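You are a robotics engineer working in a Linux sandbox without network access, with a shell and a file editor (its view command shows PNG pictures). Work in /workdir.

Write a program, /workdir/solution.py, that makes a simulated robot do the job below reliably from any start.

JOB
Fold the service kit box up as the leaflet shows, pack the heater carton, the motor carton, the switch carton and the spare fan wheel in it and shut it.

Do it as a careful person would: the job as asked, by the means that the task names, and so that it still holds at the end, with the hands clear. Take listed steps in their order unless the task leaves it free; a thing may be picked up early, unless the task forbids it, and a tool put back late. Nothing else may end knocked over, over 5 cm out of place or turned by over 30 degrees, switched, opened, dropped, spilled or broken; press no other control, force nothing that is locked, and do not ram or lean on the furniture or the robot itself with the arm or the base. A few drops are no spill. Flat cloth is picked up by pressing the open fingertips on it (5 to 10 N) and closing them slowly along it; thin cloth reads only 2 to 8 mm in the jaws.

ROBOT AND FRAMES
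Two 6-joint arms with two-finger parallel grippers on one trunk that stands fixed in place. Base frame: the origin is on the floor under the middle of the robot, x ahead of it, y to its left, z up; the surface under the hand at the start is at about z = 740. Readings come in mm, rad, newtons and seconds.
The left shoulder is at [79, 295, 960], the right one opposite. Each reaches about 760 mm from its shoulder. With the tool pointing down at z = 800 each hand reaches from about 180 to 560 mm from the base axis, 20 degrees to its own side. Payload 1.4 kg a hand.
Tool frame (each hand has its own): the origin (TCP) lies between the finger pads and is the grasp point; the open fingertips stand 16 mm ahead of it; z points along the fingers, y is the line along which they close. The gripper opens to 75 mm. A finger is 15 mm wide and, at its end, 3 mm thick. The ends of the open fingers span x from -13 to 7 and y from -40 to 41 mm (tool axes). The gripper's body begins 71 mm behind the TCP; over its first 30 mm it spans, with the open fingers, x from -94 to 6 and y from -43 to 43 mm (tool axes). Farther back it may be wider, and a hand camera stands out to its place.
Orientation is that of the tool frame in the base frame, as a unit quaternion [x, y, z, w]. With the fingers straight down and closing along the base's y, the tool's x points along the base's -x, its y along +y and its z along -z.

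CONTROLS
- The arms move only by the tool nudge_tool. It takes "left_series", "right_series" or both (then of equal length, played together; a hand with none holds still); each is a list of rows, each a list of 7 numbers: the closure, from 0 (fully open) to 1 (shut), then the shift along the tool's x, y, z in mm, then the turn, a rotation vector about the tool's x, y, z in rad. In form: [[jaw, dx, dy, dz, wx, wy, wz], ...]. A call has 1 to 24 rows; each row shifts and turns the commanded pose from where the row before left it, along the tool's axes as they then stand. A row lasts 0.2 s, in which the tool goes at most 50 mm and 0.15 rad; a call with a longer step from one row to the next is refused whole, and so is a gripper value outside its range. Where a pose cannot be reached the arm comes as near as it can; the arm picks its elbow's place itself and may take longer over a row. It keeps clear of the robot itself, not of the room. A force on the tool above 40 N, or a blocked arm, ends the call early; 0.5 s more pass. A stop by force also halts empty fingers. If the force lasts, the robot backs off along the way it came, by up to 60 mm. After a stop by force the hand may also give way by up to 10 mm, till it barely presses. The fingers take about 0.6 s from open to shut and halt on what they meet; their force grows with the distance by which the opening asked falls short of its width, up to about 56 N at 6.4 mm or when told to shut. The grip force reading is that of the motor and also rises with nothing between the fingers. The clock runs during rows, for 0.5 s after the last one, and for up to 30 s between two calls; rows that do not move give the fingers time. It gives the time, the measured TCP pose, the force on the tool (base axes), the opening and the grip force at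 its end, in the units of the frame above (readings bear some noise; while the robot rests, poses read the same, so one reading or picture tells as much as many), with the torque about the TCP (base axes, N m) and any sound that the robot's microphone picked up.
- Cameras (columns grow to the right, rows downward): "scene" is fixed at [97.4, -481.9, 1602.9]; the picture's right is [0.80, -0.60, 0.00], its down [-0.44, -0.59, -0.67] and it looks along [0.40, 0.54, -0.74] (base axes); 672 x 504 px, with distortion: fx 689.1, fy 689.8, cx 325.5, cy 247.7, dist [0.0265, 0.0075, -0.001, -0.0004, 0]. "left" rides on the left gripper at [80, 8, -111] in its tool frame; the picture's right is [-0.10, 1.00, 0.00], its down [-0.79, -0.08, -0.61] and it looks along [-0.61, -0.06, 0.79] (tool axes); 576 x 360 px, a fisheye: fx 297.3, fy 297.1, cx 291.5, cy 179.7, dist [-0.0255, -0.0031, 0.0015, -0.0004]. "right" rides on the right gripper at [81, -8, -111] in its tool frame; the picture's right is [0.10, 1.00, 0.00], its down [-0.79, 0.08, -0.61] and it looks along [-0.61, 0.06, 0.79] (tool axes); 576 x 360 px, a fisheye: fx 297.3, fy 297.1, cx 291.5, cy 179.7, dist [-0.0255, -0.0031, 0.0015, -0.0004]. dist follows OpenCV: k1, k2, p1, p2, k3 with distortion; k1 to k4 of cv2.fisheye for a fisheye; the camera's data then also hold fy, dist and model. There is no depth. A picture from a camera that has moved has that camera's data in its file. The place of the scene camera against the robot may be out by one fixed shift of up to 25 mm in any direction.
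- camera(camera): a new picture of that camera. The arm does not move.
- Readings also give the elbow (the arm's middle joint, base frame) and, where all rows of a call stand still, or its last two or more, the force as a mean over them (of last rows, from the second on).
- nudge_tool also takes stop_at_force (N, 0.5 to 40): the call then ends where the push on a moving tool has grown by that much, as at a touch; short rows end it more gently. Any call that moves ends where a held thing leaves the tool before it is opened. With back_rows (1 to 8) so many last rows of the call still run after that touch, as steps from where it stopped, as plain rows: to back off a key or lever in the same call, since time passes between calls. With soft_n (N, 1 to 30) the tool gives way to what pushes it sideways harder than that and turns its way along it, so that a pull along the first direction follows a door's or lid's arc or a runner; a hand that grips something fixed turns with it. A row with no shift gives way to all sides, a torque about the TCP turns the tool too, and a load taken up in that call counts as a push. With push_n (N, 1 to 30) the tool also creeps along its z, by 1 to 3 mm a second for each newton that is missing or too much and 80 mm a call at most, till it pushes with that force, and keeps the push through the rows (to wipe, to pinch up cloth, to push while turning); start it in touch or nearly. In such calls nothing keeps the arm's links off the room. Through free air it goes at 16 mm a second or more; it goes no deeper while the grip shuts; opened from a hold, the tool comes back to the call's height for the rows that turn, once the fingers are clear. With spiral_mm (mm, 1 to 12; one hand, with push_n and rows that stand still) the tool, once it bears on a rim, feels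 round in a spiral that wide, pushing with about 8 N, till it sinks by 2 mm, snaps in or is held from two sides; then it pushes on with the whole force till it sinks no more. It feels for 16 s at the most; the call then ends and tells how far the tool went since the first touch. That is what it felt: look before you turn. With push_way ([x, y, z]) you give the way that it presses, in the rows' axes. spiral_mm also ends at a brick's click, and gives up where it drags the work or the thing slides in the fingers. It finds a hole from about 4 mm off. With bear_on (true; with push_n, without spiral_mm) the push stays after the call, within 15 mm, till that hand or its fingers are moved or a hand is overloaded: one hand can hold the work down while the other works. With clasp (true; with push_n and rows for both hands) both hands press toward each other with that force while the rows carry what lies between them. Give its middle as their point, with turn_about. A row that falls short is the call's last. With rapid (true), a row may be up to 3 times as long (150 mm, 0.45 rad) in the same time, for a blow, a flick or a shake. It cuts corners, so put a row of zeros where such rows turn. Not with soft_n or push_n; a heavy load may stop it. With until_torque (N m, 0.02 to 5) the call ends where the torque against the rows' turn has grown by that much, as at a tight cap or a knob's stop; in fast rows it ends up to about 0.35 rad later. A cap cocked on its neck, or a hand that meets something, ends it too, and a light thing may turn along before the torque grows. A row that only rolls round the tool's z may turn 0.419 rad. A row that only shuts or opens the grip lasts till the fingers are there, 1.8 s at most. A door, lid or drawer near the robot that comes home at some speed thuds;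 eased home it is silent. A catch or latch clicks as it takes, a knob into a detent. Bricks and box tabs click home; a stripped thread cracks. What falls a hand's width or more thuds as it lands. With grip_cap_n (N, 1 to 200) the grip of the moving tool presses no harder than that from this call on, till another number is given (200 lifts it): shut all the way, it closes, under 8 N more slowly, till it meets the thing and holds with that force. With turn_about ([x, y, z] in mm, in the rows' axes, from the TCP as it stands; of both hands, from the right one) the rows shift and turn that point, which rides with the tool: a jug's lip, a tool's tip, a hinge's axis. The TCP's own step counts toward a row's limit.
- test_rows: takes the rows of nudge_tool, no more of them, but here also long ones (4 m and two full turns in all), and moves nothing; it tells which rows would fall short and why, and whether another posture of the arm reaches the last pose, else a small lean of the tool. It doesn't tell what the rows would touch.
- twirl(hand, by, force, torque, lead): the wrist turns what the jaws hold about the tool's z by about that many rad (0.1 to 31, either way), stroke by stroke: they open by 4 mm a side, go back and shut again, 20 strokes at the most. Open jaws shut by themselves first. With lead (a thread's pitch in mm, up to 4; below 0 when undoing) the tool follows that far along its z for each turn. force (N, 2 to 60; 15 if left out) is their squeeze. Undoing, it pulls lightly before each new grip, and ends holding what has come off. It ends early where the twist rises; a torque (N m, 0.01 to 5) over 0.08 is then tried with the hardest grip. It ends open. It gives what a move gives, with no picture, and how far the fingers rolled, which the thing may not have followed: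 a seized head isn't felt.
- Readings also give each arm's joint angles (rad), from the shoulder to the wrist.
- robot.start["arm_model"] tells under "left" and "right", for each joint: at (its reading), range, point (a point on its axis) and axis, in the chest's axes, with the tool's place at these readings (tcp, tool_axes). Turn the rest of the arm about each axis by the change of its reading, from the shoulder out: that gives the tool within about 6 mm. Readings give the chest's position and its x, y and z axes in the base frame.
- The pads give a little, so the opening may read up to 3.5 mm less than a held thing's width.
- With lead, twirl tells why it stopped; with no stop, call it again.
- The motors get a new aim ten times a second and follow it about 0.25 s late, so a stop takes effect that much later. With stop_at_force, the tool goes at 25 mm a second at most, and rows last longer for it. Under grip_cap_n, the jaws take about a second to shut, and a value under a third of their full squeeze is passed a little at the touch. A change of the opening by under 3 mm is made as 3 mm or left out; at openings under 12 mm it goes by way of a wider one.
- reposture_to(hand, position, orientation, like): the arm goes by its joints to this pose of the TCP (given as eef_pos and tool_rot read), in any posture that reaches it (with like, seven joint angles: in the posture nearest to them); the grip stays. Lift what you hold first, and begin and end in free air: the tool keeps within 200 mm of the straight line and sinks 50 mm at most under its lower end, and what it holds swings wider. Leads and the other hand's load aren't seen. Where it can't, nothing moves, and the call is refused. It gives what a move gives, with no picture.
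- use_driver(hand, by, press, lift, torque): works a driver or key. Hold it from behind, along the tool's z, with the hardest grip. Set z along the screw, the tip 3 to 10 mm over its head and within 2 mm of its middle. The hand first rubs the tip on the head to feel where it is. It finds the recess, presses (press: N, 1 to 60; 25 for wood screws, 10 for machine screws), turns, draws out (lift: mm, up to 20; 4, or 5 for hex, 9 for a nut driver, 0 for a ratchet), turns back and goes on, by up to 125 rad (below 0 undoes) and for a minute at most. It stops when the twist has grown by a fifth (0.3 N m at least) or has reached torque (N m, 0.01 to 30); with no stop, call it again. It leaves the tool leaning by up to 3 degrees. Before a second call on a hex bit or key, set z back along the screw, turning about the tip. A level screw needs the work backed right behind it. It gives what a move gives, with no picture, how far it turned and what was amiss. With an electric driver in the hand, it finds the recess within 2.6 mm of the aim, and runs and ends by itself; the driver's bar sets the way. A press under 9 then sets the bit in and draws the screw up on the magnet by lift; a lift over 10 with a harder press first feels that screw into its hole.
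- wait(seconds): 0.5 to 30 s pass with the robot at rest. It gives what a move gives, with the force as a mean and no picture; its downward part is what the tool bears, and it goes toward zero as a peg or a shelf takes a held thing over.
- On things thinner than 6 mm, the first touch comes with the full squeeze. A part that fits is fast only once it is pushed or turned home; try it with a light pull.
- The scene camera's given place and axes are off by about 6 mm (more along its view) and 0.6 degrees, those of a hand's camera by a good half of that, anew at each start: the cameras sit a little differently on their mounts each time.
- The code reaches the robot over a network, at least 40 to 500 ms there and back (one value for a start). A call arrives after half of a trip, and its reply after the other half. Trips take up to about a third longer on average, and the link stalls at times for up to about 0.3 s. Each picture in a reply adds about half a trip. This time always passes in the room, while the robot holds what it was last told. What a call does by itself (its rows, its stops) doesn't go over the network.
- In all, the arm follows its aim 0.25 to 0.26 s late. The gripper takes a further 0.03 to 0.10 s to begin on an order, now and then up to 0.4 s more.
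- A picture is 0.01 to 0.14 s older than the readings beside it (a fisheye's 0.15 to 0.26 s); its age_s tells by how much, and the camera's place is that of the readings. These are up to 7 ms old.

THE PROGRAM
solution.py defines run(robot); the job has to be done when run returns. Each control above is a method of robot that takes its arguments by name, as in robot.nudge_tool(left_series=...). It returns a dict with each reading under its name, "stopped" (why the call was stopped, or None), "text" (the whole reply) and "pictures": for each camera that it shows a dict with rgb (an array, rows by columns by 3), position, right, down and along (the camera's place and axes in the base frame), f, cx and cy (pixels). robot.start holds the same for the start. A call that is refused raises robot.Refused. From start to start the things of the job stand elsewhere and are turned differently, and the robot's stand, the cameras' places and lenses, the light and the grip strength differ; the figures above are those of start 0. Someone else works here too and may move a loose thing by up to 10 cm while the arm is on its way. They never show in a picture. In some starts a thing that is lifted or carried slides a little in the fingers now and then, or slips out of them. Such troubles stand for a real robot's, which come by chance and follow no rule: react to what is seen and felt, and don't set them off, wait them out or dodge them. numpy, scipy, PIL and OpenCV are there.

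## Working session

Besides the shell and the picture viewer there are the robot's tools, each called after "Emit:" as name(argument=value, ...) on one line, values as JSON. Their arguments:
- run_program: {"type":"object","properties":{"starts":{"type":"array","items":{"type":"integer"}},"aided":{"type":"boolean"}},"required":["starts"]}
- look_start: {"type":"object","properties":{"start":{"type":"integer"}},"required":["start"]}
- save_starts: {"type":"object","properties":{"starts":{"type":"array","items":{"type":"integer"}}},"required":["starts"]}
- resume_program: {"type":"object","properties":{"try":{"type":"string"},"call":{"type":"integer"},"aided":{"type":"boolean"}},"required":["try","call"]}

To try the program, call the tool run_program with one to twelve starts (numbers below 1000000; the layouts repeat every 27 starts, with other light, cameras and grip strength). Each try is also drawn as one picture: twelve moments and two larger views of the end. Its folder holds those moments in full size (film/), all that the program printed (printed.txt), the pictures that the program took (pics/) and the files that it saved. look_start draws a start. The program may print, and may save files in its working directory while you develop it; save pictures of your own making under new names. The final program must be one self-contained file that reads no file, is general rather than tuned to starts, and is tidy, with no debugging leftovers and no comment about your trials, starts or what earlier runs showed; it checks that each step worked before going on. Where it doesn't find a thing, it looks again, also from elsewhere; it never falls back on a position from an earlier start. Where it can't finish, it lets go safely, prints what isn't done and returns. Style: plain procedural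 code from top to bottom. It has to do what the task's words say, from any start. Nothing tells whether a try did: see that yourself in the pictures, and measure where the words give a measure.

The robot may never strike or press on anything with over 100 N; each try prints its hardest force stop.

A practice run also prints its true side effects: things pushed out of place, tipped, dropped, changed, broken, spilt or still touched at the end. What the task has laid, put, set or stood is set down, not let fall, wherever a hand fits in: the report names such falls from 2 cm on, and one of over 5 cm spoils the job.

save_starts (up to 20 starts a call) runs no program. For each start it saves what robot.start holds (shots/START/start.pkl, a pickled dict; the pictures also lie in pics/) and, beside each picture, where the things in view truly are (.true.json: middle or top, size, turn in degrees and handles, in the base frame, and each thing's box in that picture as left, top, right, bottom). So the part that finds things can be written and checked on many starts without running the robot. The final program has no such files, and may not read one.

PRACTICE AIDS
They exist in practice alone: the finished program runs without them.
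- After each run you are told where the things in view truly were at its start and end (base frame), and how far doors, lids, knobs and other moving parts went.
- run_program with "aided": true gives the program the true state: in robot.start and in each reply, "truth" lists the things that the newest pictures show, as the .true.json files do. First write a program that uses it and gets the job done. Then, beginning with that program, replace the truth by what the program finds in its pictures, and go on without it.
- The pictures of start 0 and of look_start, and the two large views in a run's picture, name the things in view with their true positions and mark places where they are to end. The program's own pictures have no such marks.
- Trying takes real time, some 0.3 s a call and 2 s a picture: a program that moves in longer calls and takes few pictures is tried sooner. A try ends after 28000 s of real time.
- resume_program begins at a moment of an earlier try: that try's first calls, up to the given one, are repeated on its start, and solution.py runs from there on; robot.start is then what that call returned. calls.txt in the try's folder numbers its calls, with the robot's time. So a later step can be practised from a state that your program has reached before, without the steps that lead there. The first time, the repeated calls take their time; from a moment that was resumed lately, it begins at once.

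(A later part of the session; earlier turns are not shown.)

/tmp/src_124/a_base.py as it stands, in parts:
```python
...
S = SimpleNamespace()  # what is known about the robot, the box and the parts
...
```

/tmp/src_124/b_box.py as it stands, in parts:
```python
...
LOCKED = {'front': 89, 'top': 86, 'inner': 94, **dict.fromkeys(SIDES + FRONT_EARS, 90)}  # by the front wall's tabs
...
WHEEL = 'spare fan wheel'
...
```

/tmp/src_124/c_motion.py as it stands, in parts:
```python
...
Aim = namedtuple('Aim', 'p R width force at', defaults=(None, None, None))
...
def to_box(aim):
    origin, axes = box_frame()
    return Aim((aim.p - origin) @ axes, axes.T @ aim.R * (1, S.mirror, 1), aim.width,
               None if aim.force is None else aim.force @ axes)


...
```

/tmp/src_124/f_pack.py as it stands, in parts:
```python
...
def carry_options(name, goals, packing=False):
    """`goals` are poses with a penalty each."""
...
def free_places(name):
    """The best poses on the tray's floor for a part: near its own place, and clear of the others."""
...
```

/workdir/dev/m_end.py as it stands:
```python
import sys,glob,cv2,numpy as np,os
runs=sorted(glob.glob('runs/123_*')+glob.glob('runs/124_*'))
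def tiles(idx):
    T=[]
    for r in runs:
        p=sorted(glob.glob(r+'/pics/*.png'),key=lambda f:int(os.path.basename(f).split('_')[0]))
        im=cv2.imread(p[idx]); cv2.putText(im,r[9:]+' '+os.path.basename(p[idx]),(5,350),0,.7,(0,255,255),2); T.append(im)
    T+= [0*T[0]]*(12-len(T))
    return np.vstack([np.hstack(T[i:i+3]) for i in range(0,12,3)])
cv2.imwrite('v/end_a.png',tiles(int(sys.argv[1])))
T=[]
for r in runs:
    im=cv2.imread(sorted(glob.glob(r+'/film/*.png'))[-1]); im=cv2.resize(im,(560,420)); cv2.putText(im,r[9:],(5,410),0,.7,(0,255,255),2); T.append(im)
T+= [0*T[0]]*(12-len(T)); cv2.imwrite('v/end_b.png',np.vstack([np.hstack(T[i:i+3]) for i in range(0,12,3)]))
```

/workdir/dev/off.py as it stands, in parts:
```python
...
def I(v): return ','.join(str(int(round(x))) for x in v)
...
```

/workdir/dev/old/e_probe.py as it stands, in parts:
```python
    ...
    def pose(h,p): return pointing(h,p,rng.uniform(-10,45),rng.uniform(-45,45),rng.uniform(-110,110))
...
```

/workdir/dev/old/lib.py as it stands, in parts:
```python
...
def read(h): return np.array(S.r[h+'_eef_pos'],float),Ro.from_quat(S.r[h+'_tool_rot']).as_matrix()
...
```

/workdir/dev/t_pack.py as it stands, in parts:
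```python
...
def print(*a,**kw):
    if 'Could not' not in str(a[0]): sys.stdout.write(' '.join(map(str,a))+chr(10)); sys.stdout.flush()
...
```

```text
truly, at the end (base frame, mm): service kit box middle [403.0, -53.0, 741.0], turned 3.0 degrees; service kit box wall top middle [406.0, -119.0, 791.0], turned to 83.8 degrees (shut 90.0, open 0.0); service kit box front wall middle [406.0, -122.0, 766.0], turned to 89.5 degrees (shut 90.0, open 0.0); service kit box inner wall middle [406.0, -115.0, 767.0], turned to 95.4 degrees (shut 90.0, open 0.0); service kit box left side middle [316.0, -57.0, 766.0], turned to 89.8 degrees (shut 90.0, open 0.0); service kit box left lid wing middle [323.0, -52.0, 769.0], turned to 99.3 degrees (shut 90.0, open 0.0); service kit box lid middle [402.0, -46.0, 787.0], turned to 95.3 degrees (shut 90.0, open 0.0); yellow banded nozzle middle [320.0, -550.0, 763.0], turned -90.0 degrees; service kit box back wall middle [399.0, 17.0, 766.0], turned to 87.7 degrees (shut 90.0, open 0.0); service kit box right side middle [489.0, -48.0, 766.0], turned to 89.8 degrees (shut 90.0, open 0.0); blue banded nozzle middle [395.0, -590.0, 767.0], turned -90.0 degrees; red banded nozzle middle [320.0, -630.0, 767.0], turned -90.0 degrees; green banded nozzle middle [395.0, -680.0, 770.0], turned -90.0 degrees
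truly, parts that move: service kit box inner wall turns from 90 (shut) to 0 (open) degrees: 0 at the start, 0 to 120.7 on the way, 95.4 at the end; service kit box wall top turns from 90 (shut) to 0 (open) degrees: -0 at the start, -0.4 to 89.6 on the way, 83.8 at the end; service kit box left front ear turns from 90 (shut) to 0 (open) degrees: -0 at the start, -5.3 to 155.5 on the way, 89.6 at the end; service kit box front wall turns from 90 (shut) to 0 (open) degrees: -0 at the start, -0.3 to 92.2 on the way, 89.5 at the end; service kit box left side turns from 90 (shut) to 0 (open) degrees: -0 at the start, -0 to 134.9 on the way, 89.8 at the end; service kit box right front ear turns from 90 (shut) to 0 (open) degrees: -0 at the start, -3.6 to 158 on the way, 89.6 at the end; service kit box right side turns from 90 (shut) to 0 (open) degrees: -0 at the start, -0 to 135.7 on the way, 89.8 at the end; service kit box left back ear turns from 90 (shut) to 0 (open) degrees: 0 at the start, -5.4 to 172 on the way, 89.5 at the end
The box is folded, packed and shut.
```

```bash
cd /workdir; sed -i "s#^runs=.*#runs=sorted(glob.glob('runs/126_*'))#" dev/m_end.py; python3 dev/m_end.py -6
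```

```text
(no output)
```

```bash
cd /workdir; python3 - <<'E'
import glob,cv2,os,numpy as np
p=sorted(glob.glob('runs/126_start157/pics/*.png'),key=lambda f:int(os.path.basename(f).split('_')[0]))
print([os.path.basename(f)[:-4] for f in p[-85:]])
E
cat > /tmp/t3.py <<'E'
exec(open('/workdir/dev/off.py').read())
S.pose=np.array([403.,-47,94]); S.mirror=-1; S.lid_hand='left'; S.latched=True
S.angles.update(LOCKED); S.angles.update({'near wing':99,'far wing':99,'flap':65,'back':3.6,'near back ear':95,'far back ear':91})
S.parts={'heater carton':np.array([445,-38,743.,-87]),'motor carton':np.array([381,-19,743.,-177]),'switch carton':np.array([440,-549,740.,180]),WHEEL:np.array([591,-410,740.,0])}
for n in ('heater carton','motor carton'): print(n,I(to_box(Aim(S.parts[n][:3],np.eye(3))).p))
name='switch carton'
for start in ([440,-549,740.,180],[492,-449,740.,180]):
  S.parts[name]=np.array(start)
  for place in free_places(name):
    goals=[(place+(0,0,0,m),0) for m in (0,180)]
    o=carry_options(name,goals,packing=True)
    print(I(start),I(to_box(Aim(place[:3],np.eye(3))).p),round(place[3]-S.pose[2]+90),len(o),o and round(o[0].score,2))
E
python3 /tmp/t3.py
```

```text
['861_left', '869_left', '876_left', '890_left', '892_right', '896_left', '899_left', '912_left', '914_right', '917_left', '920_left', '926_right', '930_right', '937_left', '940_left', '947_left', '955_left', '960_left', '962_right', '966_left', '969_left', '976_left', '984_left', '990_left', '992_right', '996_right', '999_right', '1009_right', '1014_left', '1016_right', '1020_right', '1023_right', '1033_right', '1038_left', '1040_right', '1045_right', '1048_right', '1058_right', '1064_left', '1066_right', '1071_right', '1074_right', '1084_right', '1089_left', '1091_right', '1097_right', '1100_right',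 '1110_right', '1115_left', '1117_right', '1123_right', '1126_right', '1136_right', '1142_left', '1144_right', '1151_right', '1154_right', '1164_right', '1169_left', '1171_right', '1178_right', '1181_right', '1191_right', '1196_left', '1198_right', '1206_right', '1209_right', '1219_right', '1224_left', '1227_right', '1235_right', '1238_right', '1248_right', '1253_left', '1255_right', '1264_right', '1267_right', '1277_right', '1282_left', '1284_right', '1293_right', '1296_right', '1306_right', '1311_left', '1313_right']
heater carton -43,6,3
motor carton 20,29,3
440,-549,740,180 -2,-20,3 90 0 []
440,-549,740,180 2,-20,3 90 4 0.28
492,-449,740,180 -2,-20,3 90 0 []
492,-449,740,180 2,-20,3 90 4 0.25
```

```bash
cd /workdir; md5sum solution.py dev/solution_126.py; ls src; cat src/f_pack.py
```

```text
68cb6e461dade2e0c377ff32a1936be2  solution.py
68cb6e461dade2e0c377ff32a1936be2  dev/solution_126.py
a_base.py
b_box.py
c_motion.py
d_vision.py
e_fold.py
f_pack.py
g_run.py
# ---------------------------------------------------------------- moving the parts

def grips(name):
    """Ways to take a part: height of the TCP over its foot and tool axes in its frame, width, penalty."""
    length, width, height = S.sizes[name]
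    for heading in range(0, 360, 30 if name == WHEEL else 180 if length > 60 else 90):
        lengthwise = heading % 180 == 90
        for pitch in range(-60, 61, 15):
            R = turn(UP, heading) @ turn(EY, pitch) @ frame(-UP, EX)
            lowest = min((R @ [x, 0, TIP])[2] for x in (-7, 5))
            grip = max(.35 * height - 2, 4) - lowest, R
            yield grip, length if lengthwise else width, abs(pitch) / 300 + .03 * lengthwise


def grip_aim(pose, grip, width):
    R = turn(UP, pose[3]) @ grip[1]
    return Aim(pose[:3] + UP * grip[0] + TIP * R[:, 2], R, min(75, width))


def carry_options(name, goals, packing=False):
    """`goals` are poses with a penalty each."""
    pose, candidates = S.parts[name], []
    for hand, (grip, width, penalty) in itertools.product(HANDS, grips(name)):
        take = grip_aim(pose, grip, width + (8 if in_tray(pose[None, :3]) else 30))
        if freedom(hand, take) > .06 and card_gap(hand_points(*take[:3])) > 0:
            for goal, cost in goals:
                put = grip_aim(goal, grip, width + (6 if packing else 20))
                candidates.append((hand, [clear_of(take, 45, 35), take, clear_of(put, 80), put], penalty + cost,
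                                   (grip, width, goal)))
    return ranked(candidates, [name, 'floor'], gap=2 if packing else None)


def set_down(hand):
    """Lower what the hand carries until it rests on what is below, and let go."""
    here, held = actual(hand), S.carried[1]
    S.carried = None
    if opening(hand) > 10:
        drop = (here.p + held @ here.R.T)[:, 2].min() - TABLE
        go(hand, [clear_of(here, -drop)], step=6)
        set_jaws(hand, opening(hand) + 10)


def take_up(name, option):
    """Close in on a part, looking at it on the way, and grip it gently."""
    hand, grip, take, lead = option.hand, option.shape[0], option.aims[1], 0
    travel(hand, option.aims[0])
    for up, back, allowed in ((18, 14, 20), (0, 0, 8)):
        if not see_part(name, [snap(hand)]):
            raise Trouble(f'the {name} is no longer there')
        planned, take = take, grip_aim(S.parts[name], grip, take.width)
        if np.linalg.norm(take.p - planned.p) > allowed or freedom(hand, take) < 0:
            raise Trouble(f'the {name} has been moved')
        lead = follow(hand, [clear_of(take, up, back)], lead, step=10)
    set_jaws(hand, 0, 6, grip_cap_n=12)
    S.carried = hand, (part_points(name, S.parts.pop(name)) - take.p) @ take.R


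def way_into_tray(name, hand, grip, goal):
    """Look at the box and at how a part sits in the fingers, and plan its way in.
    It goes down well clear of the back ears, and then slides up to them."""
    before, view = S.pose, look(hand)
    goal = moved_with_box(goal, before)
    put = grip_aim(goal, grip, 0)
    held = actual(hand).p - put.p + goal[:3]
    merit, seen, _ = sight_part(name, [view], held[2])
    if merit > .3 and name != WHEEL:
        put = put._replace(p=put.p - np.clip(seen[:3] - held, -15, 15))
    origin, axes = box_frame()
    entry = put._replace(p=put.p - axes[:, 1] * max(0, ((part_points(name, goal) - origin) @ axes[:, 1]).max() - 50))
    return goal, [clear_of(entry, 45), clear_of(entry, 15), clear_of(put, 2), put]


def carry(name, option, packing=False):
    hand, (grip, width, goal) = option.hand, option.shape

    def check_grip():
        if abs(opening(hand) - width + 1.5) > 6:
            raise Trouble(f'the {name} is not in the fingers')

    take_up(name, option)
    check_grip()
    go(hand, [clear_of(actual(hand), 25, 10, 0)], step=10)
    check_grip()
    put = grip_aim(goal, grip, 0)
    travel(hand, clear_of(put, 62 if packing else 25, width=None), step=20)
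    check_grip()
    goal, way = way_into_tray(name, hand, grip, goal) if packing else (goal, [clear_of(put, 15), put])
    trace(hand, way, step=8)
    check_grip()
    S.carried, S.parts[name] = None, goal
    set_jaws(hand, width + (6 if packing else 20))
    go(hand, [clear_of(S.aim[hand], 10, 15), clear_of(S.aim[hand], 55, 25)], step=10)
    see_part(name, [look(hand) if packing else snap(hand)])
    finish(hand)


def rake(name, tried):
    """Draw a part nearer that is beyond the grip's reach, with the shut fingers hooked over its far edge."""
    def plan(hand, lean, roll):
        pose, half = S.parts[name], np.array(S.sizes[name]) / 2
        out = unit((pose[:3] - shoulder(hand)) * (1, 1, 0))
        edge = pose[:3] + out / abs(out @ turn(UP, pose[3]) / half).max() + UP * 2 * half[2]
        hook = Aim(edge + 9 * out - UP, pointing(hand, edge, lean, 0, roll), 0, -3 * UP)
        drawn = hook._replace(p=hook.p - 80 * out)
        return [clear_of(hook, 50, 35, 75), clear_of(hook, 16), hook, drawn, clear_of(drawn, 50)]

    shapes = itertools.product(HANDS, range(35, 71, 5), (90, -90))
    _, hand, aims, shape = choose(ranked(((shape[0], plan(*shape), shape[1] / 300, shape) for shape in shapes),
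                                         [name], gap=10), tried // 2)
    travel(hand, aims[0])
    before = S.parts[name]
    if not see_part(name, [snap(hand)]) or np.linalg.norm((S.parts[name] - before)[:2]) > 30:
        raise Trouble(f'the {name} has been moved')
    aims = plan(*shape)
    lead = trace(hand, [aims[0]._replace(width=0), aims[1]], step=10)
    follow(hand, aims[2:], lead * (1, 1, 0), step=6)
    S.parts[name][:2] += (aims[3].p - aims[2].p)[:2]
    go(hand, [clear_of(aims[4], back=35, width=75)])
    see_part(name, [snap(hand)])
    finish(hand)


def gap_to_blank(points):
    """Distance on the table from all that the flat blank covers on its way to the working place."""
    way = offset_to(work_pose(FOLDING))
    gaps = []
    for share in np.linspace(0, 1, 6):
        origin, axes = box_frame(S.pose + way * share)
        gaps += [outside(((points - origin) @ axes)[:, :2], panel.outline).min() for panel in PANELS.values()]
    return min(gaps)


def park(name, tried):
    """Set a part down on a free piece of the table beside the box, where it is easy to take again."""
    goals = []
    for x, y, heading in itertools.product(range(380, 601, 55), range(-550, 551, 50), range(0, 180, 45)):
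        goal = np.array([x, y, TABLE, heading])
        points = part_points(name, goal)
        if abs(y) > 200 and table_is_free(points) and part_gap(points, [name]) > 38 and gap_to_blank(points) > 55:
            distance = np.linalg.norm(goal[:2] - S.parts[name][:2])
            cost = distance / 3000 + abs(wrap(heading, 180)) / 900 + abs(x - 470) / 1500
            goals += [(goal, cost), (goal + (0, 0, 0, 180), cost)]
    options = carry_options(name, sorted(goals, key=lambda goal: goal[1])[:80])
    if not options and S.parts[name][0] > 560:
        rake(name, tried)
    else:
        carry(name, choose(options, tried // 2))


def handle(task, name, done, act):
    """Work on a part until the task is done, and look for it whenever it is lost from sight."""
    insist(task, lambda: name in S.parts and done(part_points(name, S.parts[name])),
           lambda tried: act(name, tried) if name in S.parts else find_part(name), 12)


def clear_table():
    for name in PARTS:
        handle(f'move the {name} out of the way', name, lambda points: gap_to_blank(points) > 40, park)


def in_tray(points, margin=0):
    """Whether points lie within the tray, clear of where the wings and the flap come down."""
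    origin, axes = box_frame()
    x, y, _ = ((points - origin) @ axes).T
    return S.latched and abs(x).max() < 70 - margin and -49 + margin < y.min() and y.max() < 66 - margin


def free_places(name):
    """The best poses on the tray's floor for a part: near its own place, and clear of the others."""
    places = []
    for x, y, heading in itertools.product(range(-58, 59, 4), range(-32, 49, 4), (0, 90)):
        pose = np.r_[in_box([x, y, CARD], np.eye(3)).p, S.pose[2] - 90 + heading]
        points = part_points(name, pose)
        gap = part_gap(points, [name])
        if in_tray(points, 4) and gap > 3:
            away = np.subtract((x, y, heading), PARTS[name].place) * (1, 1, .3)
            places.append((np.linalg.norm(away) - 2 * min(gap, 10), pose))
    places.sort(key=lambda place: place[0])
    return [pose for cost, pose in places[:5] if cost < places[0][0] + 5]


def pack(name, tried):
    """Carry a part into the tray, or, if no grip suits both places, to where it can be gripped anew."""
    for place in free_places(name):
        goals = [(place + (0, 0, 0, more), 0) for more in range(0, 360, 30 if name == WHEEL else 180)]
        options = carry_options(name, goals, packing=True)
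        if options and options[0].score > -.1:
            return carry(name, choose(options, tried // 3), packing=True)
    park(name, tried)


# ---------------------------------------------------------------- shutting the lid

def leaning(lean, side):
    """Fingers down, closing along the box's y, and leaning toward the lid."""
    return turn(EX, lean) @ turn(EY, side) @ frame(-UP, EX)


def fork_aim(side, width):
    """Open fingers astride the front wall: they keep the tray from sliding and tipping."""
    return in_box([0, -64.5, 38], leaning(30, side), width)


def horn_aim(side, y, height, push=0):
    """Shut fingers as a shoehorn that bends the flap in and leads it past the front wall."""
    R = leaning(24, side)
    p = np.array([0, y - 2.5, height - (SHUT_FINGERS @ R[2]).min()])
    return in_box(p, R, 0, EY * push if push else None, p + [0, -3, 18])


def flap_aim(R0, back, lid, flap, width):
    axes, shift = folded(bent({'back': back, 'lid': lid, 'flap': flap}))['flap']
    return in_box(shift + axes @ [0, 268, CARD / 2], axes @ turn(EX, -90) @ R0, width)


def lid_aim(side, back, lid, lean, reach=50, load=1, more=0, gap=0, stop=0, wider=0):
    """One fingertip on the lid, `reach` from its crease; the other finger behind the back wall."""
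    R, across = leaning(-lean, side), turn(EX, -lean) @ EY
    rest = max(S.lid_rest, .6 * max(0, lid - 25)) - 7
    push = load * (380 * np.radians(max(0, lid - rest)) + more) / reach + .01
    p, _, _, force, _ = to_box(push_aim('lid', {'back': back, 'lid': lid}, (0, 118 + reach), R, push, gap,
                                        one_finger(R, across)))
    behind = np.array([0, sin(back), -cos(back)])
    width = np.clip((2.5 - (p - PANELS['back'].hinge) @ behind) / (across @ behind) + wider, 45, 72)
    width = np.clip((p[2] - 9) / sin(lean), 0, width)  # the lower finger stays off the table
    return in_box(p + across * width / 2, R, width, force - EY * stop, p + across * width * stop / (push + stop))


def lift_lid(tried):
    """Lift the lid by its flap, so that it stays off the table and a finger gets under it."""
    def plan(R0):
        start = flap_aim(R0, S.angles['back'], S.angles['lid'], S.angles['flap'] + 5, 40)
        return [clear_of(start, back=60), start, flap_aim(R0, 52, 16, 40, 3)]

    _, hand, aims, R0 = choose(ranked((S.lid_hand, plan(R0), abs(lean) / 200, R0) for lean in range(-24, 25, 8)
                                      for R0 in (upright('flap', lean, 1), upright('flap', lean, -1))), tried // 2)
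    travel(hand, aims[0])
    look(hand, ['flap'])
    go(hand, plan(R0)[:2], step=12)
    set_jaws(hand, 0, 5, grip_cap_n=40)
    if not 1 < opening(hand) < 8:
        raise Trouble('the flap is not between the fingers')
    go(hand, [flap_aim(R0, *angles, 0) for angles in ((15, 4, 58), (30, 9, 52), (42, 13, 46), (52, 16, 40))],
       step=12, spin=.1)
    free = flap_aim(R0, 18, 7, 52, 34)
    go(hand, [flap_aim(R0, 38, 12, 50, 0), free._replace(width=0), free, free, clear_of(free, back=60)],
       step=12, spin=.1)
    S.angles.update(back=20, lid=5)
    look(hand, ['back', 'flap'])


# Back wall, lid, lean of the hand and its reach along the lid, on the way over the tray.
LID_WAY = ((32, 11, 50, 105), (48, 16, 48, 85), (54, 19, 44, 50), (66, 24, 42, 50), (78, 31, 40, 50),
           (87, 40, 40, 50), (89, 52, 38, 50), (89, 61, 36, 50))
# Place and push of the shoehorn, and the lid's angle and the extra torque on it, as the flap goes in.
TUCK_WAY = ((-72, 70, 1, 65, 0), (-60, 70, 3, 65, 0), (-50, 70, 4.5, 65, 0), (-49, 68, 4.5, 66, 30),
            (-49, 57, 4.5, 73, 130), (-50, 47, 4, 79, 260), (-53, 46, 2.5, 82, 380), (-55, 46, 1.5, 84, 450))


def swing_lid_over(tried):
    """Get a finger under the lid and swing it over until its flap hangs above the front wall."""
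    def plan(side):
        back, lid = S.angles['back'], S.angles['lid']
        way = [lid_aim(side, max(back, angles[0]), max(lid, angles[1]), *angles[2:], wider=30 * (lid > 20))
               for angles in LID_WAY if angles[0] > back + 5]  # a lid that is bent already does not lift the back wall
        touch = lid_aim(side, back, lid, np.interp(back + lid, [40, 90], [52, 44]),
                        np.interp(back + lid, [40, 90], [112, 70]), load=0, wider=30 * (lid > 20))
        start = Aim(touch.p + box_frame()[1] @ EY * 40, touch.R, touch.width)
        return [clear_of(start, 110), start, touch] + way

    _, hand, aims, side = choose(ranked((S.lid_hand, plan(side), abs(side) / 200, side)
                                        for side in (-20, -10, 0, 10, 20)), tried // 2)
    travel(hand, aims[0])
    go(hand, aims[1:2], step=12, grip_cap_n=200)
    go(hand, aims[2:5], step=8)
    for aim in aims[5:]:
        go(hand, [aim] * 2, step=8)
    S.angles.update(back=88, lid=61)
    return side


def tuck_flap(tried):
    """Swing the lid over with one hand, while the other steadies the tray and then leads the flap in."""
    front, back = other(S.lid_hand), S.lid_hand
    _, _, aims, side = choose(ranked(
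        (front, [clear_of(fork_aim(side, 45), back=70), fork_aim(side, 45), horn_aim(side, -125, 80),
                 horn_aim(side, -49, 46, 5)], abs(side) / 200, side) for side in (-20, -10, 0, 10, 20)))
    travel(front, aims[0])
    look(front)
    go(front, [fork_aim(side, 45)], step=10)
    trace(front, [fork_aim(side, 21)] * 2, step=8)
    if S.angles['back'] + S.angles['lid'] < 18:
        lift_lid(tried)
    lid_side = swing_lid_over(tried)
    fork = clear_of(S.aim[front], width=30)
    go(front, [fork, clear_of(fork, back=25), horn_aim(side, -125, 80)], step=8)
    go(back, [lid_aim(lid_side, 88, 65, 34)] * 2, step=8)
    S.angles.update(lid=66, flap=55)
    look(front)
    lead = follow(front, [horn_aim(side, -100, 70)], gain=.7, step=8)
    for y, height, push, lid, more in TUCK_WAY:
        horn = horn_aim(side, y, height, push)
        move({front: [horn._replace(p=horn.p + lead)] * 2,
              back: [lid_aim(lid_side, 88, lid, 34, more=more, stop=push / 3)] * 2}, step=6)
        lead = lead + .6 * (horn.p - actual(front).p)
    move({front: [horn_aim(side, -57, 52), horn_aim(side, -64, 64), horn_aim(side, -110, 80)],
          back: [lid_aim(lid_side, 88, 84, 32, more=300)] * 3}, step=6)
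    press_lid(lid_side)


def press_lid(side):
    away = lid_aim(side, 89, 90, 28, load=0, gap=30)
    go(S.lid_hand, [lid_aim(side, 89, 88, 28, more=200)] * 3, step=6)
    go(S.lid_hand, [lid_aim(side, 89, 90, 28, load=0), away, clear_of(away, 60)], step=6)
    S.angles.update(back=88, lid=90, flap=86)
    go_home(S.lid_hand)
    review(['back', 'lid'])
    if S.trust < .6:
        S.angles.update(back=50, lid=35, flap=60)
        review(['back', 'lid'])


def shut_lid(tried):
    S.lid_rest = min(50, S.angles['lid'])
    if S.angles['back'] + S.angles['lid'] < 155:
        return tuck_flap(tried)
    touch = lid_aim(0, S.angles['back'], S.angles['lid'], 30, load=0)
    travel(S.lid_hand, clear_of(touch, 80))
    go(S.lid_hand, [touch], step=8)
    press_lid(0)


def is_shut():
    return S.trust > .6 and S.angles['back'] > 80 and S.angles['back'] + S.angles['lid'] > 172
```

View /workdir/v/end_a.png

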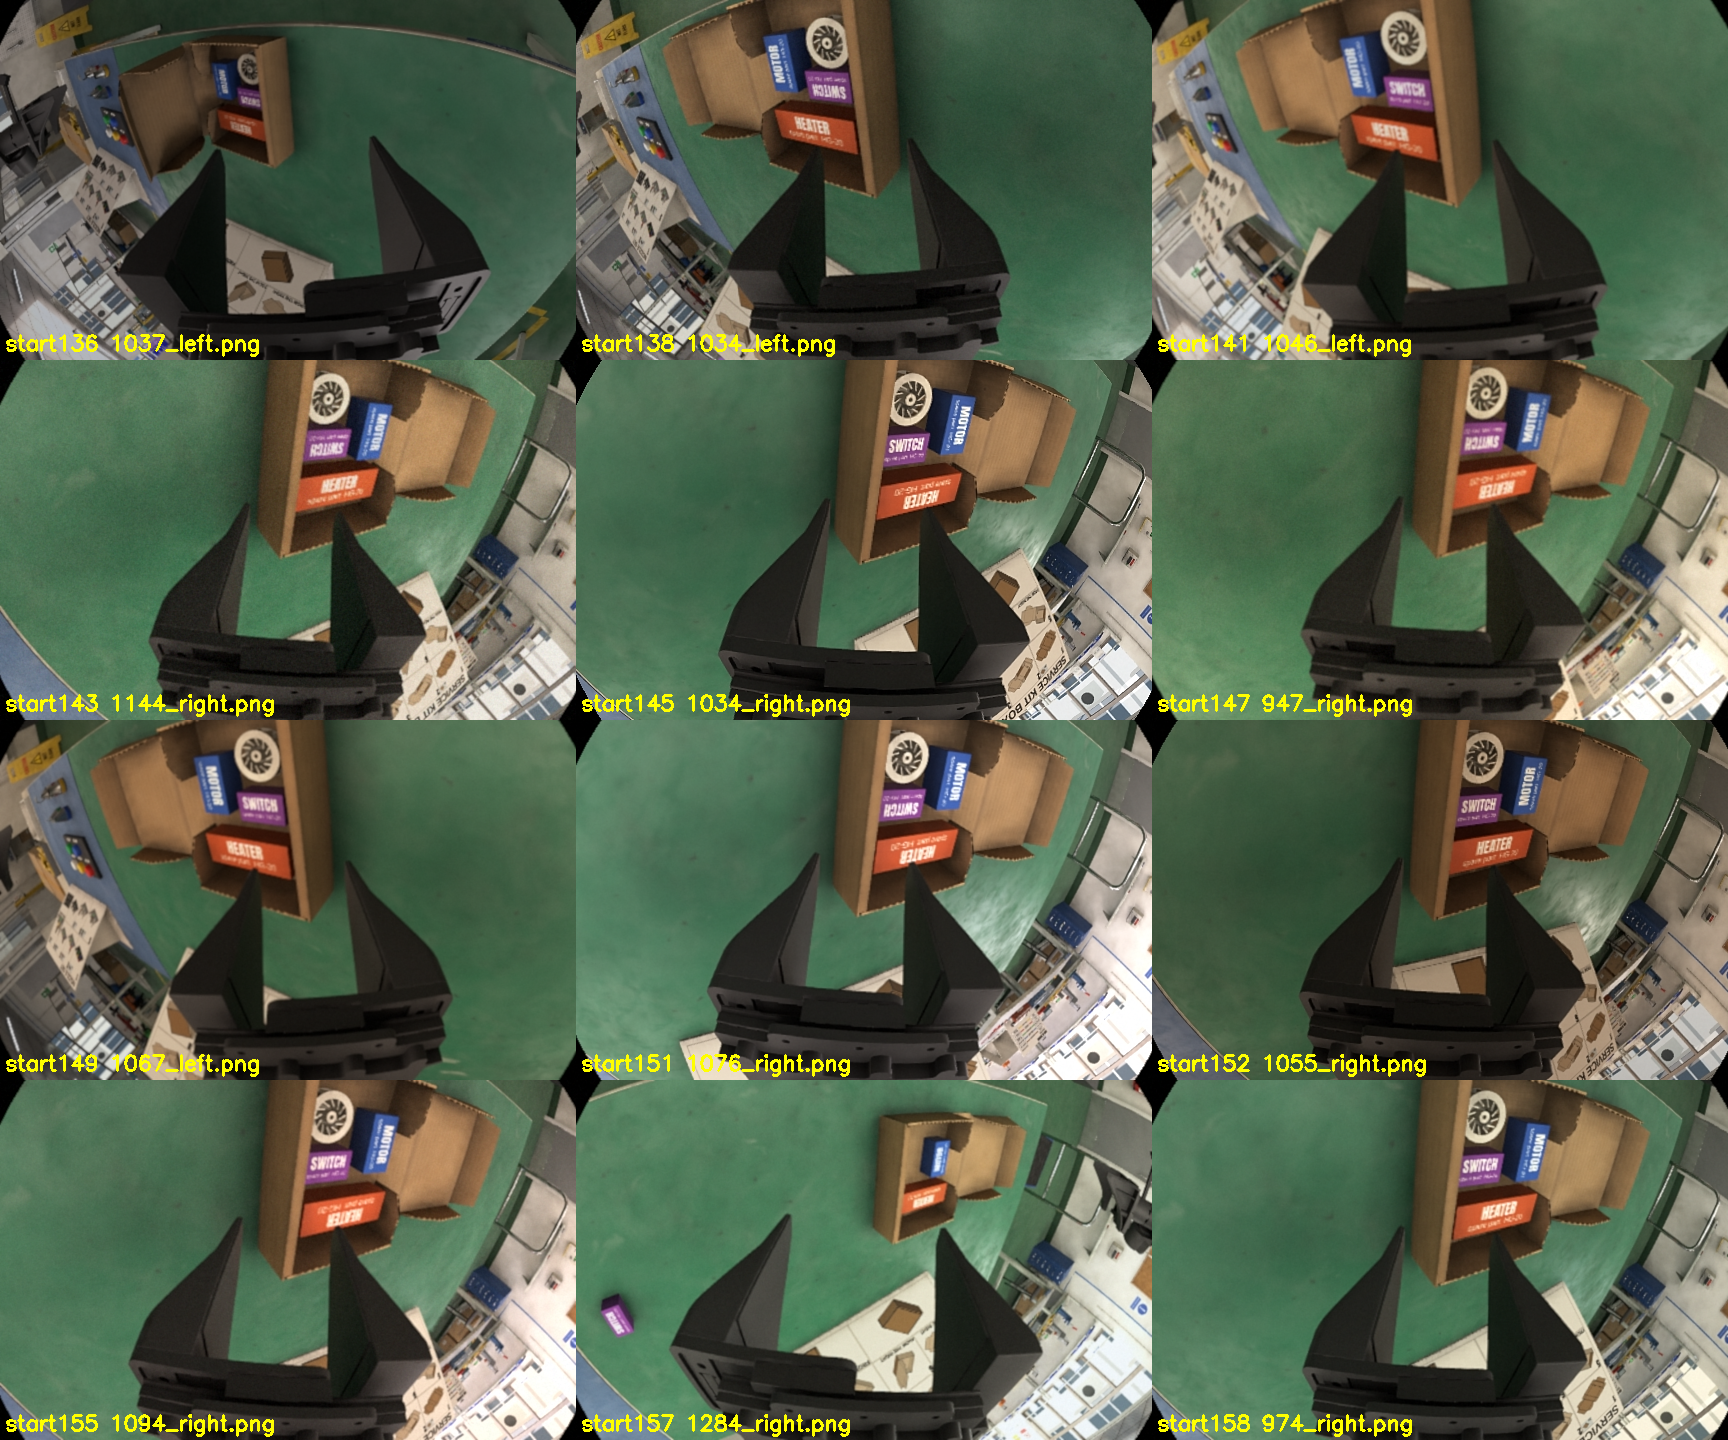

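View /workdir/v/end_b.png

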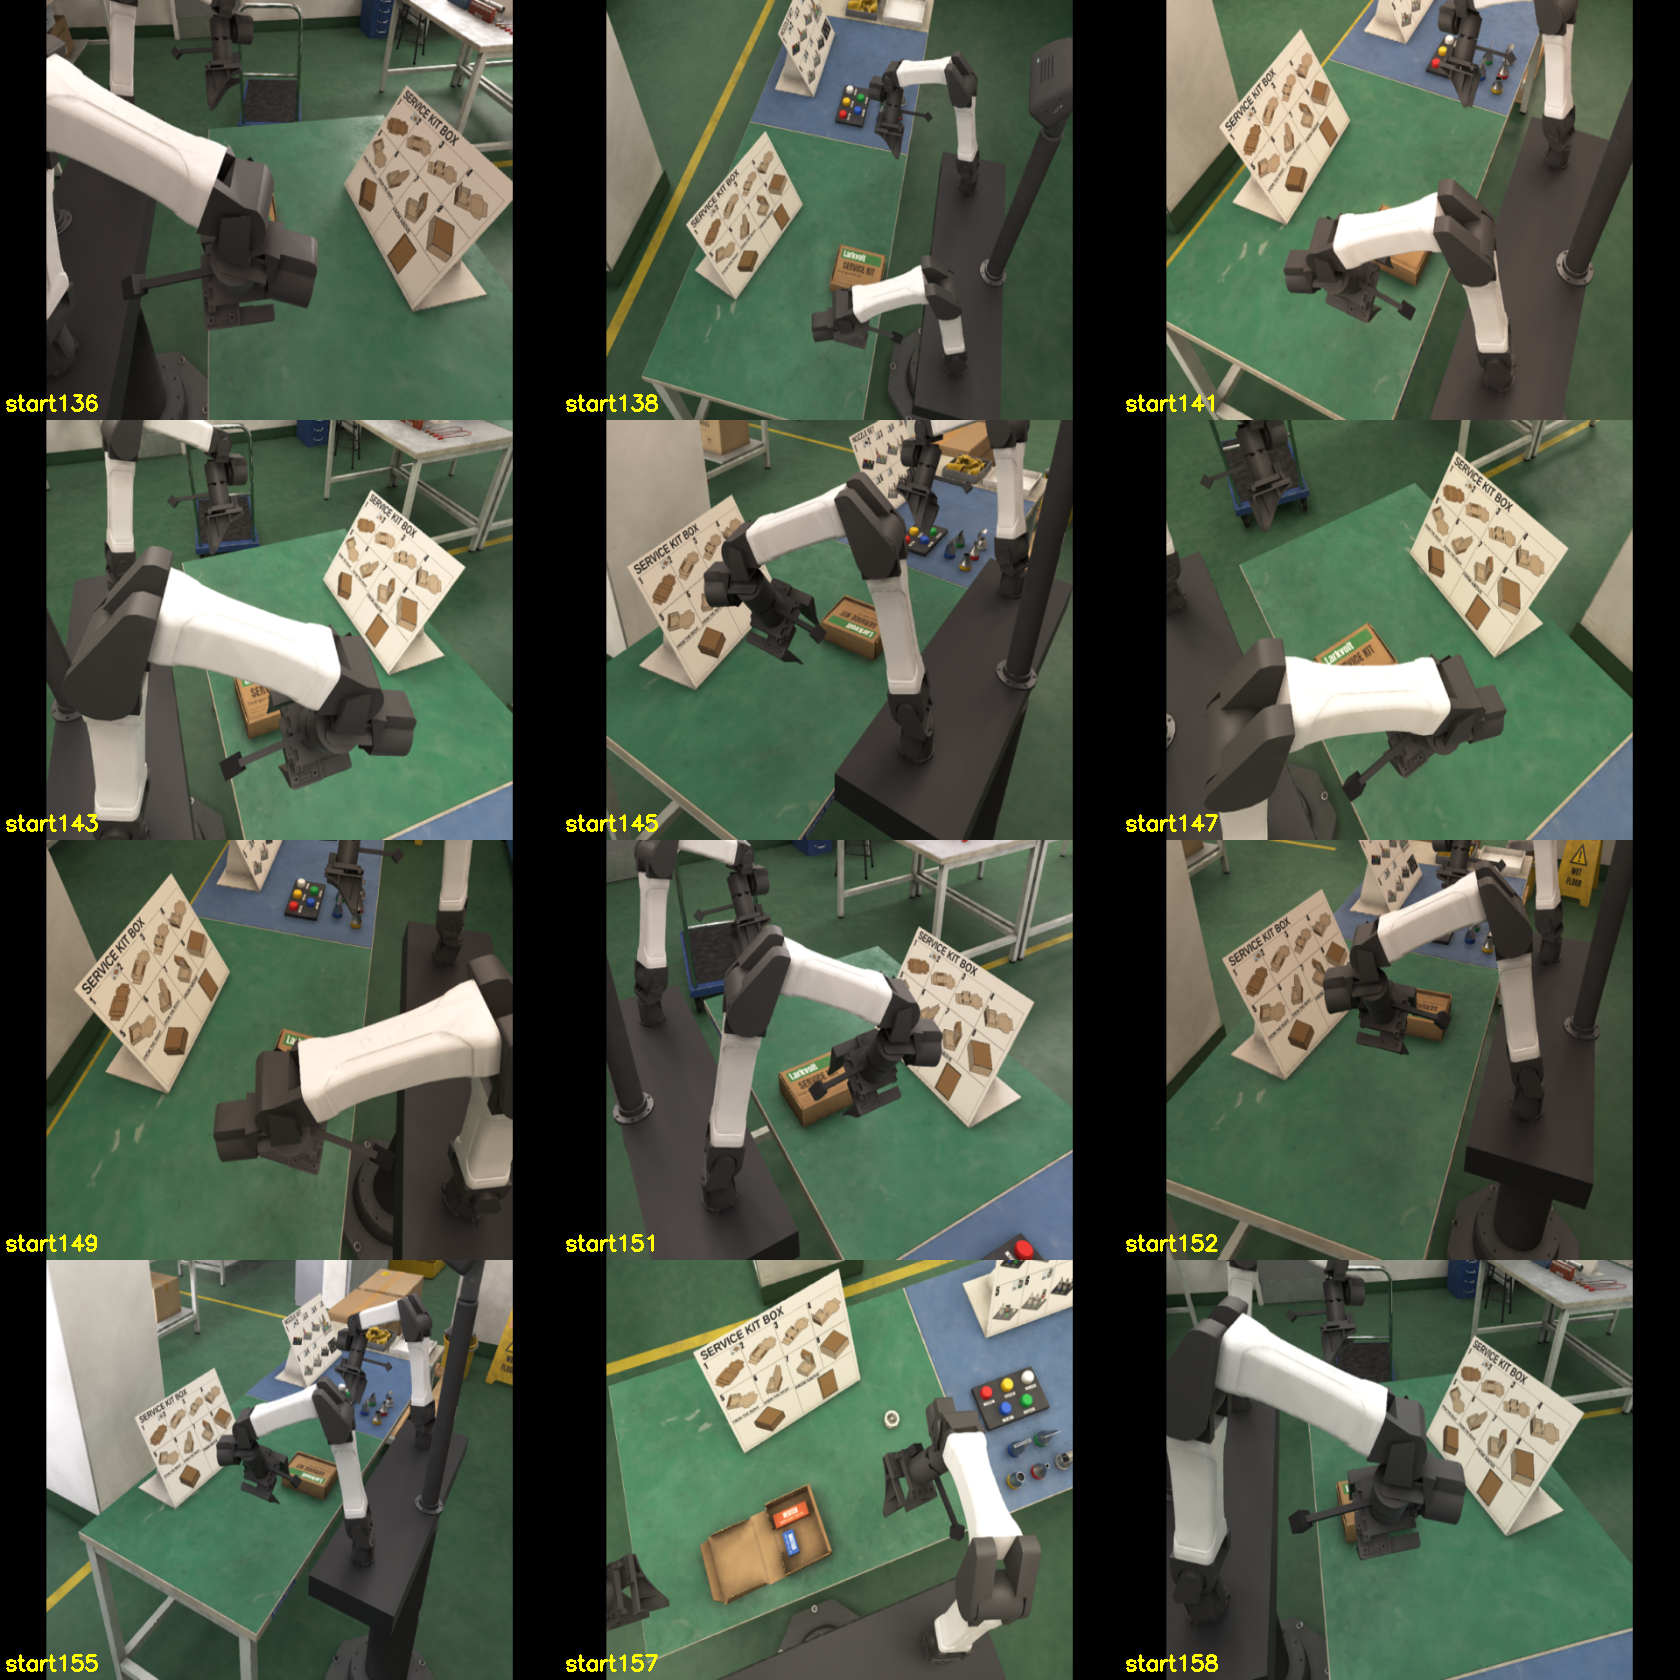

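```bash
cd /workdir; cat /tmp/t3.py; cat dev/off.py; cat dev/ed.py; cat dev/t_pack.sh; cat dev/m_end.py
```

```text
exec(open('/workdir/dev/off.py').read())
S.pose=np.array([403.,-47,94]); S.mirror=-1; S.lid_hand='left'; S.latched=True
S.angles.update(LOCKED); S.angles.update({'near wing':99,'far wing':99,'flap':65,'back':3.6,'near back ear':95,'far back ear':91})
S.parts={'heater carton':np.array([445,-38,743.,-87]),'motor carton':np.array([381,-19,743.,-177]),'switch carton':np.array([440,-549,740.,180]),WHEEL:np.array([591,-410,740.,0])}
for n in ('heater carton','motor carton'): print(n,I(to_box(Aim(S.parts[n][:3],np.eye(3))).p))
name='switch carton'
for start in ([440,-549,740.,180],[492,-449,740.,180]):
  S.parts[name]=np.array(start)
  for place in free_places(name):
    goals=[(place+(0,0,0,m),0) for m in (0,180)]
    o=carry_options(name,goals,packing=True)
    print(I(start),I(to_box(Aim(place[:3],np.eye(3))).p),round(place[3]-S.pose[2]+90),len(o),o and round(o[0].score,2))
import pickle,glob,sys,json,time
exec(''.join(open(f).read() for f in sorted(glob.glob('/workdir/src/[a-g]_*.py'))))
S.creased={}; S.errors={h:np.zeros(9) for h in HANDS}; S.angles=dict.fromkeys(PANELS,0.); S.parts={}; S.sizes={n:p.size for n,p in PARTS.items()}; S.mirror=1; S.carried=None; S.latched=False; S.place=None; S.sightings=[]; S.lid_hand='right'; S.aim={h:home(h) for h in HANDS}; S.jaws=dict.fromkeys(HANDS,0.)
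def I(v): return ','.join(str(int(round(x))) for x in v)
def things(k):
    T={}
    for c in ('scene','left','right'):
        t=json.load(open(f'/workdir/shots/{k}/pics/000_{c}.true.json')); T.update({x['name']:x for x in (t.get('things',t) if isinstance(t,dict) else t)})
    return T
def layout(k):
    T=things(k); b=T['service kit box']; S.pose=np.array([*b['centre'][:2],wrap(b['yaw']+90)]); S.mirror=-1 if sin(S.pose[2])>0 else 1; S.lid_hand='right' if S.mirror>0 else 'left'
    S.parts={n:np.array([*T[n]['centre'][:2],TABLE,T[n]['yaw']]) for n in PARTS}; S.angles=dict.fromkeys(PANELS,0.)
def unpack_view(hand,q,n,lens,png):
    v=as_view(hand,q,dict(zip(('f','fy','cx','cy','dist'),lens),rgb=cv2.imdecode(png,1))); v.n=n; return v
def records(run,kind=None):
    r=str(run).split('_')
    with open(glob.glob(f'/workdir/runs/{int(r[0]):03d}_start'+(r[1] if r[1:] else '*')+'/data.pkl')[0],'rb') as f:
        class U(pickle.Unpickler):
            def find_class(s,m,n): return Aim if n=='Aim' else super().find_class(m,n)
        while f.peek(1):
            r=U(f).load()
            if kind in (None,r['kind']): yield r
def restore(r): vars(S).update(pickle.loads(pickle.dumps(r['state']))); S.mount={h:Aim(*m) for h,m in S.mount.items()}; return [unpack_view(*v) for v in r['views']]
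import glob
def sub(old,new,count=1):
    hits=[f for f in glob.glob('/workdir/src/*.py') if old in open(f).read()]
    assert len(hits)==1 and (count==0 or open(hits[0]).read().count(old)==count),(hits,old[:80])
    s=open(hits[0]).read().replace(old,new); open(hits[0],'w').write(s)
def redef(name,new):
    import re
    for f in glob.glob('/workdir/src/*.py'):
        s=open(f).read(); m=re.search(rf'^def {name}\(.*?\n(?=\n\n\S|\Z|\n\n\Z)',s,re.S|re.M)
        if m: open(f,'w').write(s[:m.start()]+(new.strip('\n')+'\n' if new else '')+s[m.end()+(0 if new else 2):]); return
    assert 0,name
cd /workdir; (python dev/t_pack.py $(seq 0 13) > /tmp/p1.txt &  python dev/t_pack.py $(seq 14 26) > /tmp/p2.txt; wait); cat /tmp/p1.txt /tmp/p2.txt
import sys,glob,cv2,numpy as np,os
runs=sorted(glob.glob('runs/126_*'))
def tiles(idx):
    T=[]
    for r in runs:
        p=sorted(glob.glob(r+'/pics/*.png'),key=lambda f:int(os.path.basename(f).split('_')[0]))
        im=cv2.imread(p[idx]); cv2.putText(im,r[9:]+' '+os.path.basename(p[idx]),(5,350),0,.7,(0,255,255),2); T.append(im)
    T+= [0*T[0]]*(12-len(T))
    return np.vstack([np.hstack(T[i:i+3]) for i in range(0,12,3)])
cv2.imwrite('v/end_a.png',tiles(int(sys.argv[1])))
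T=[]
for r in runs:
    im=cv2.imread(sorted(glob.glob(r+'/film/*.png'))[-1]); im=cv2.resize(im,(560,420)); cv2.putText(im,r[9:],(5,410),0,.7,(0,255,255),2); T.append(im)
T+= [0*T[0]]*(12-len(T)); cv2.imwrite('v/end_b.png',np.vstack([np.hstack(T[i:i+3]) for i in range(0,12,3)]))
```

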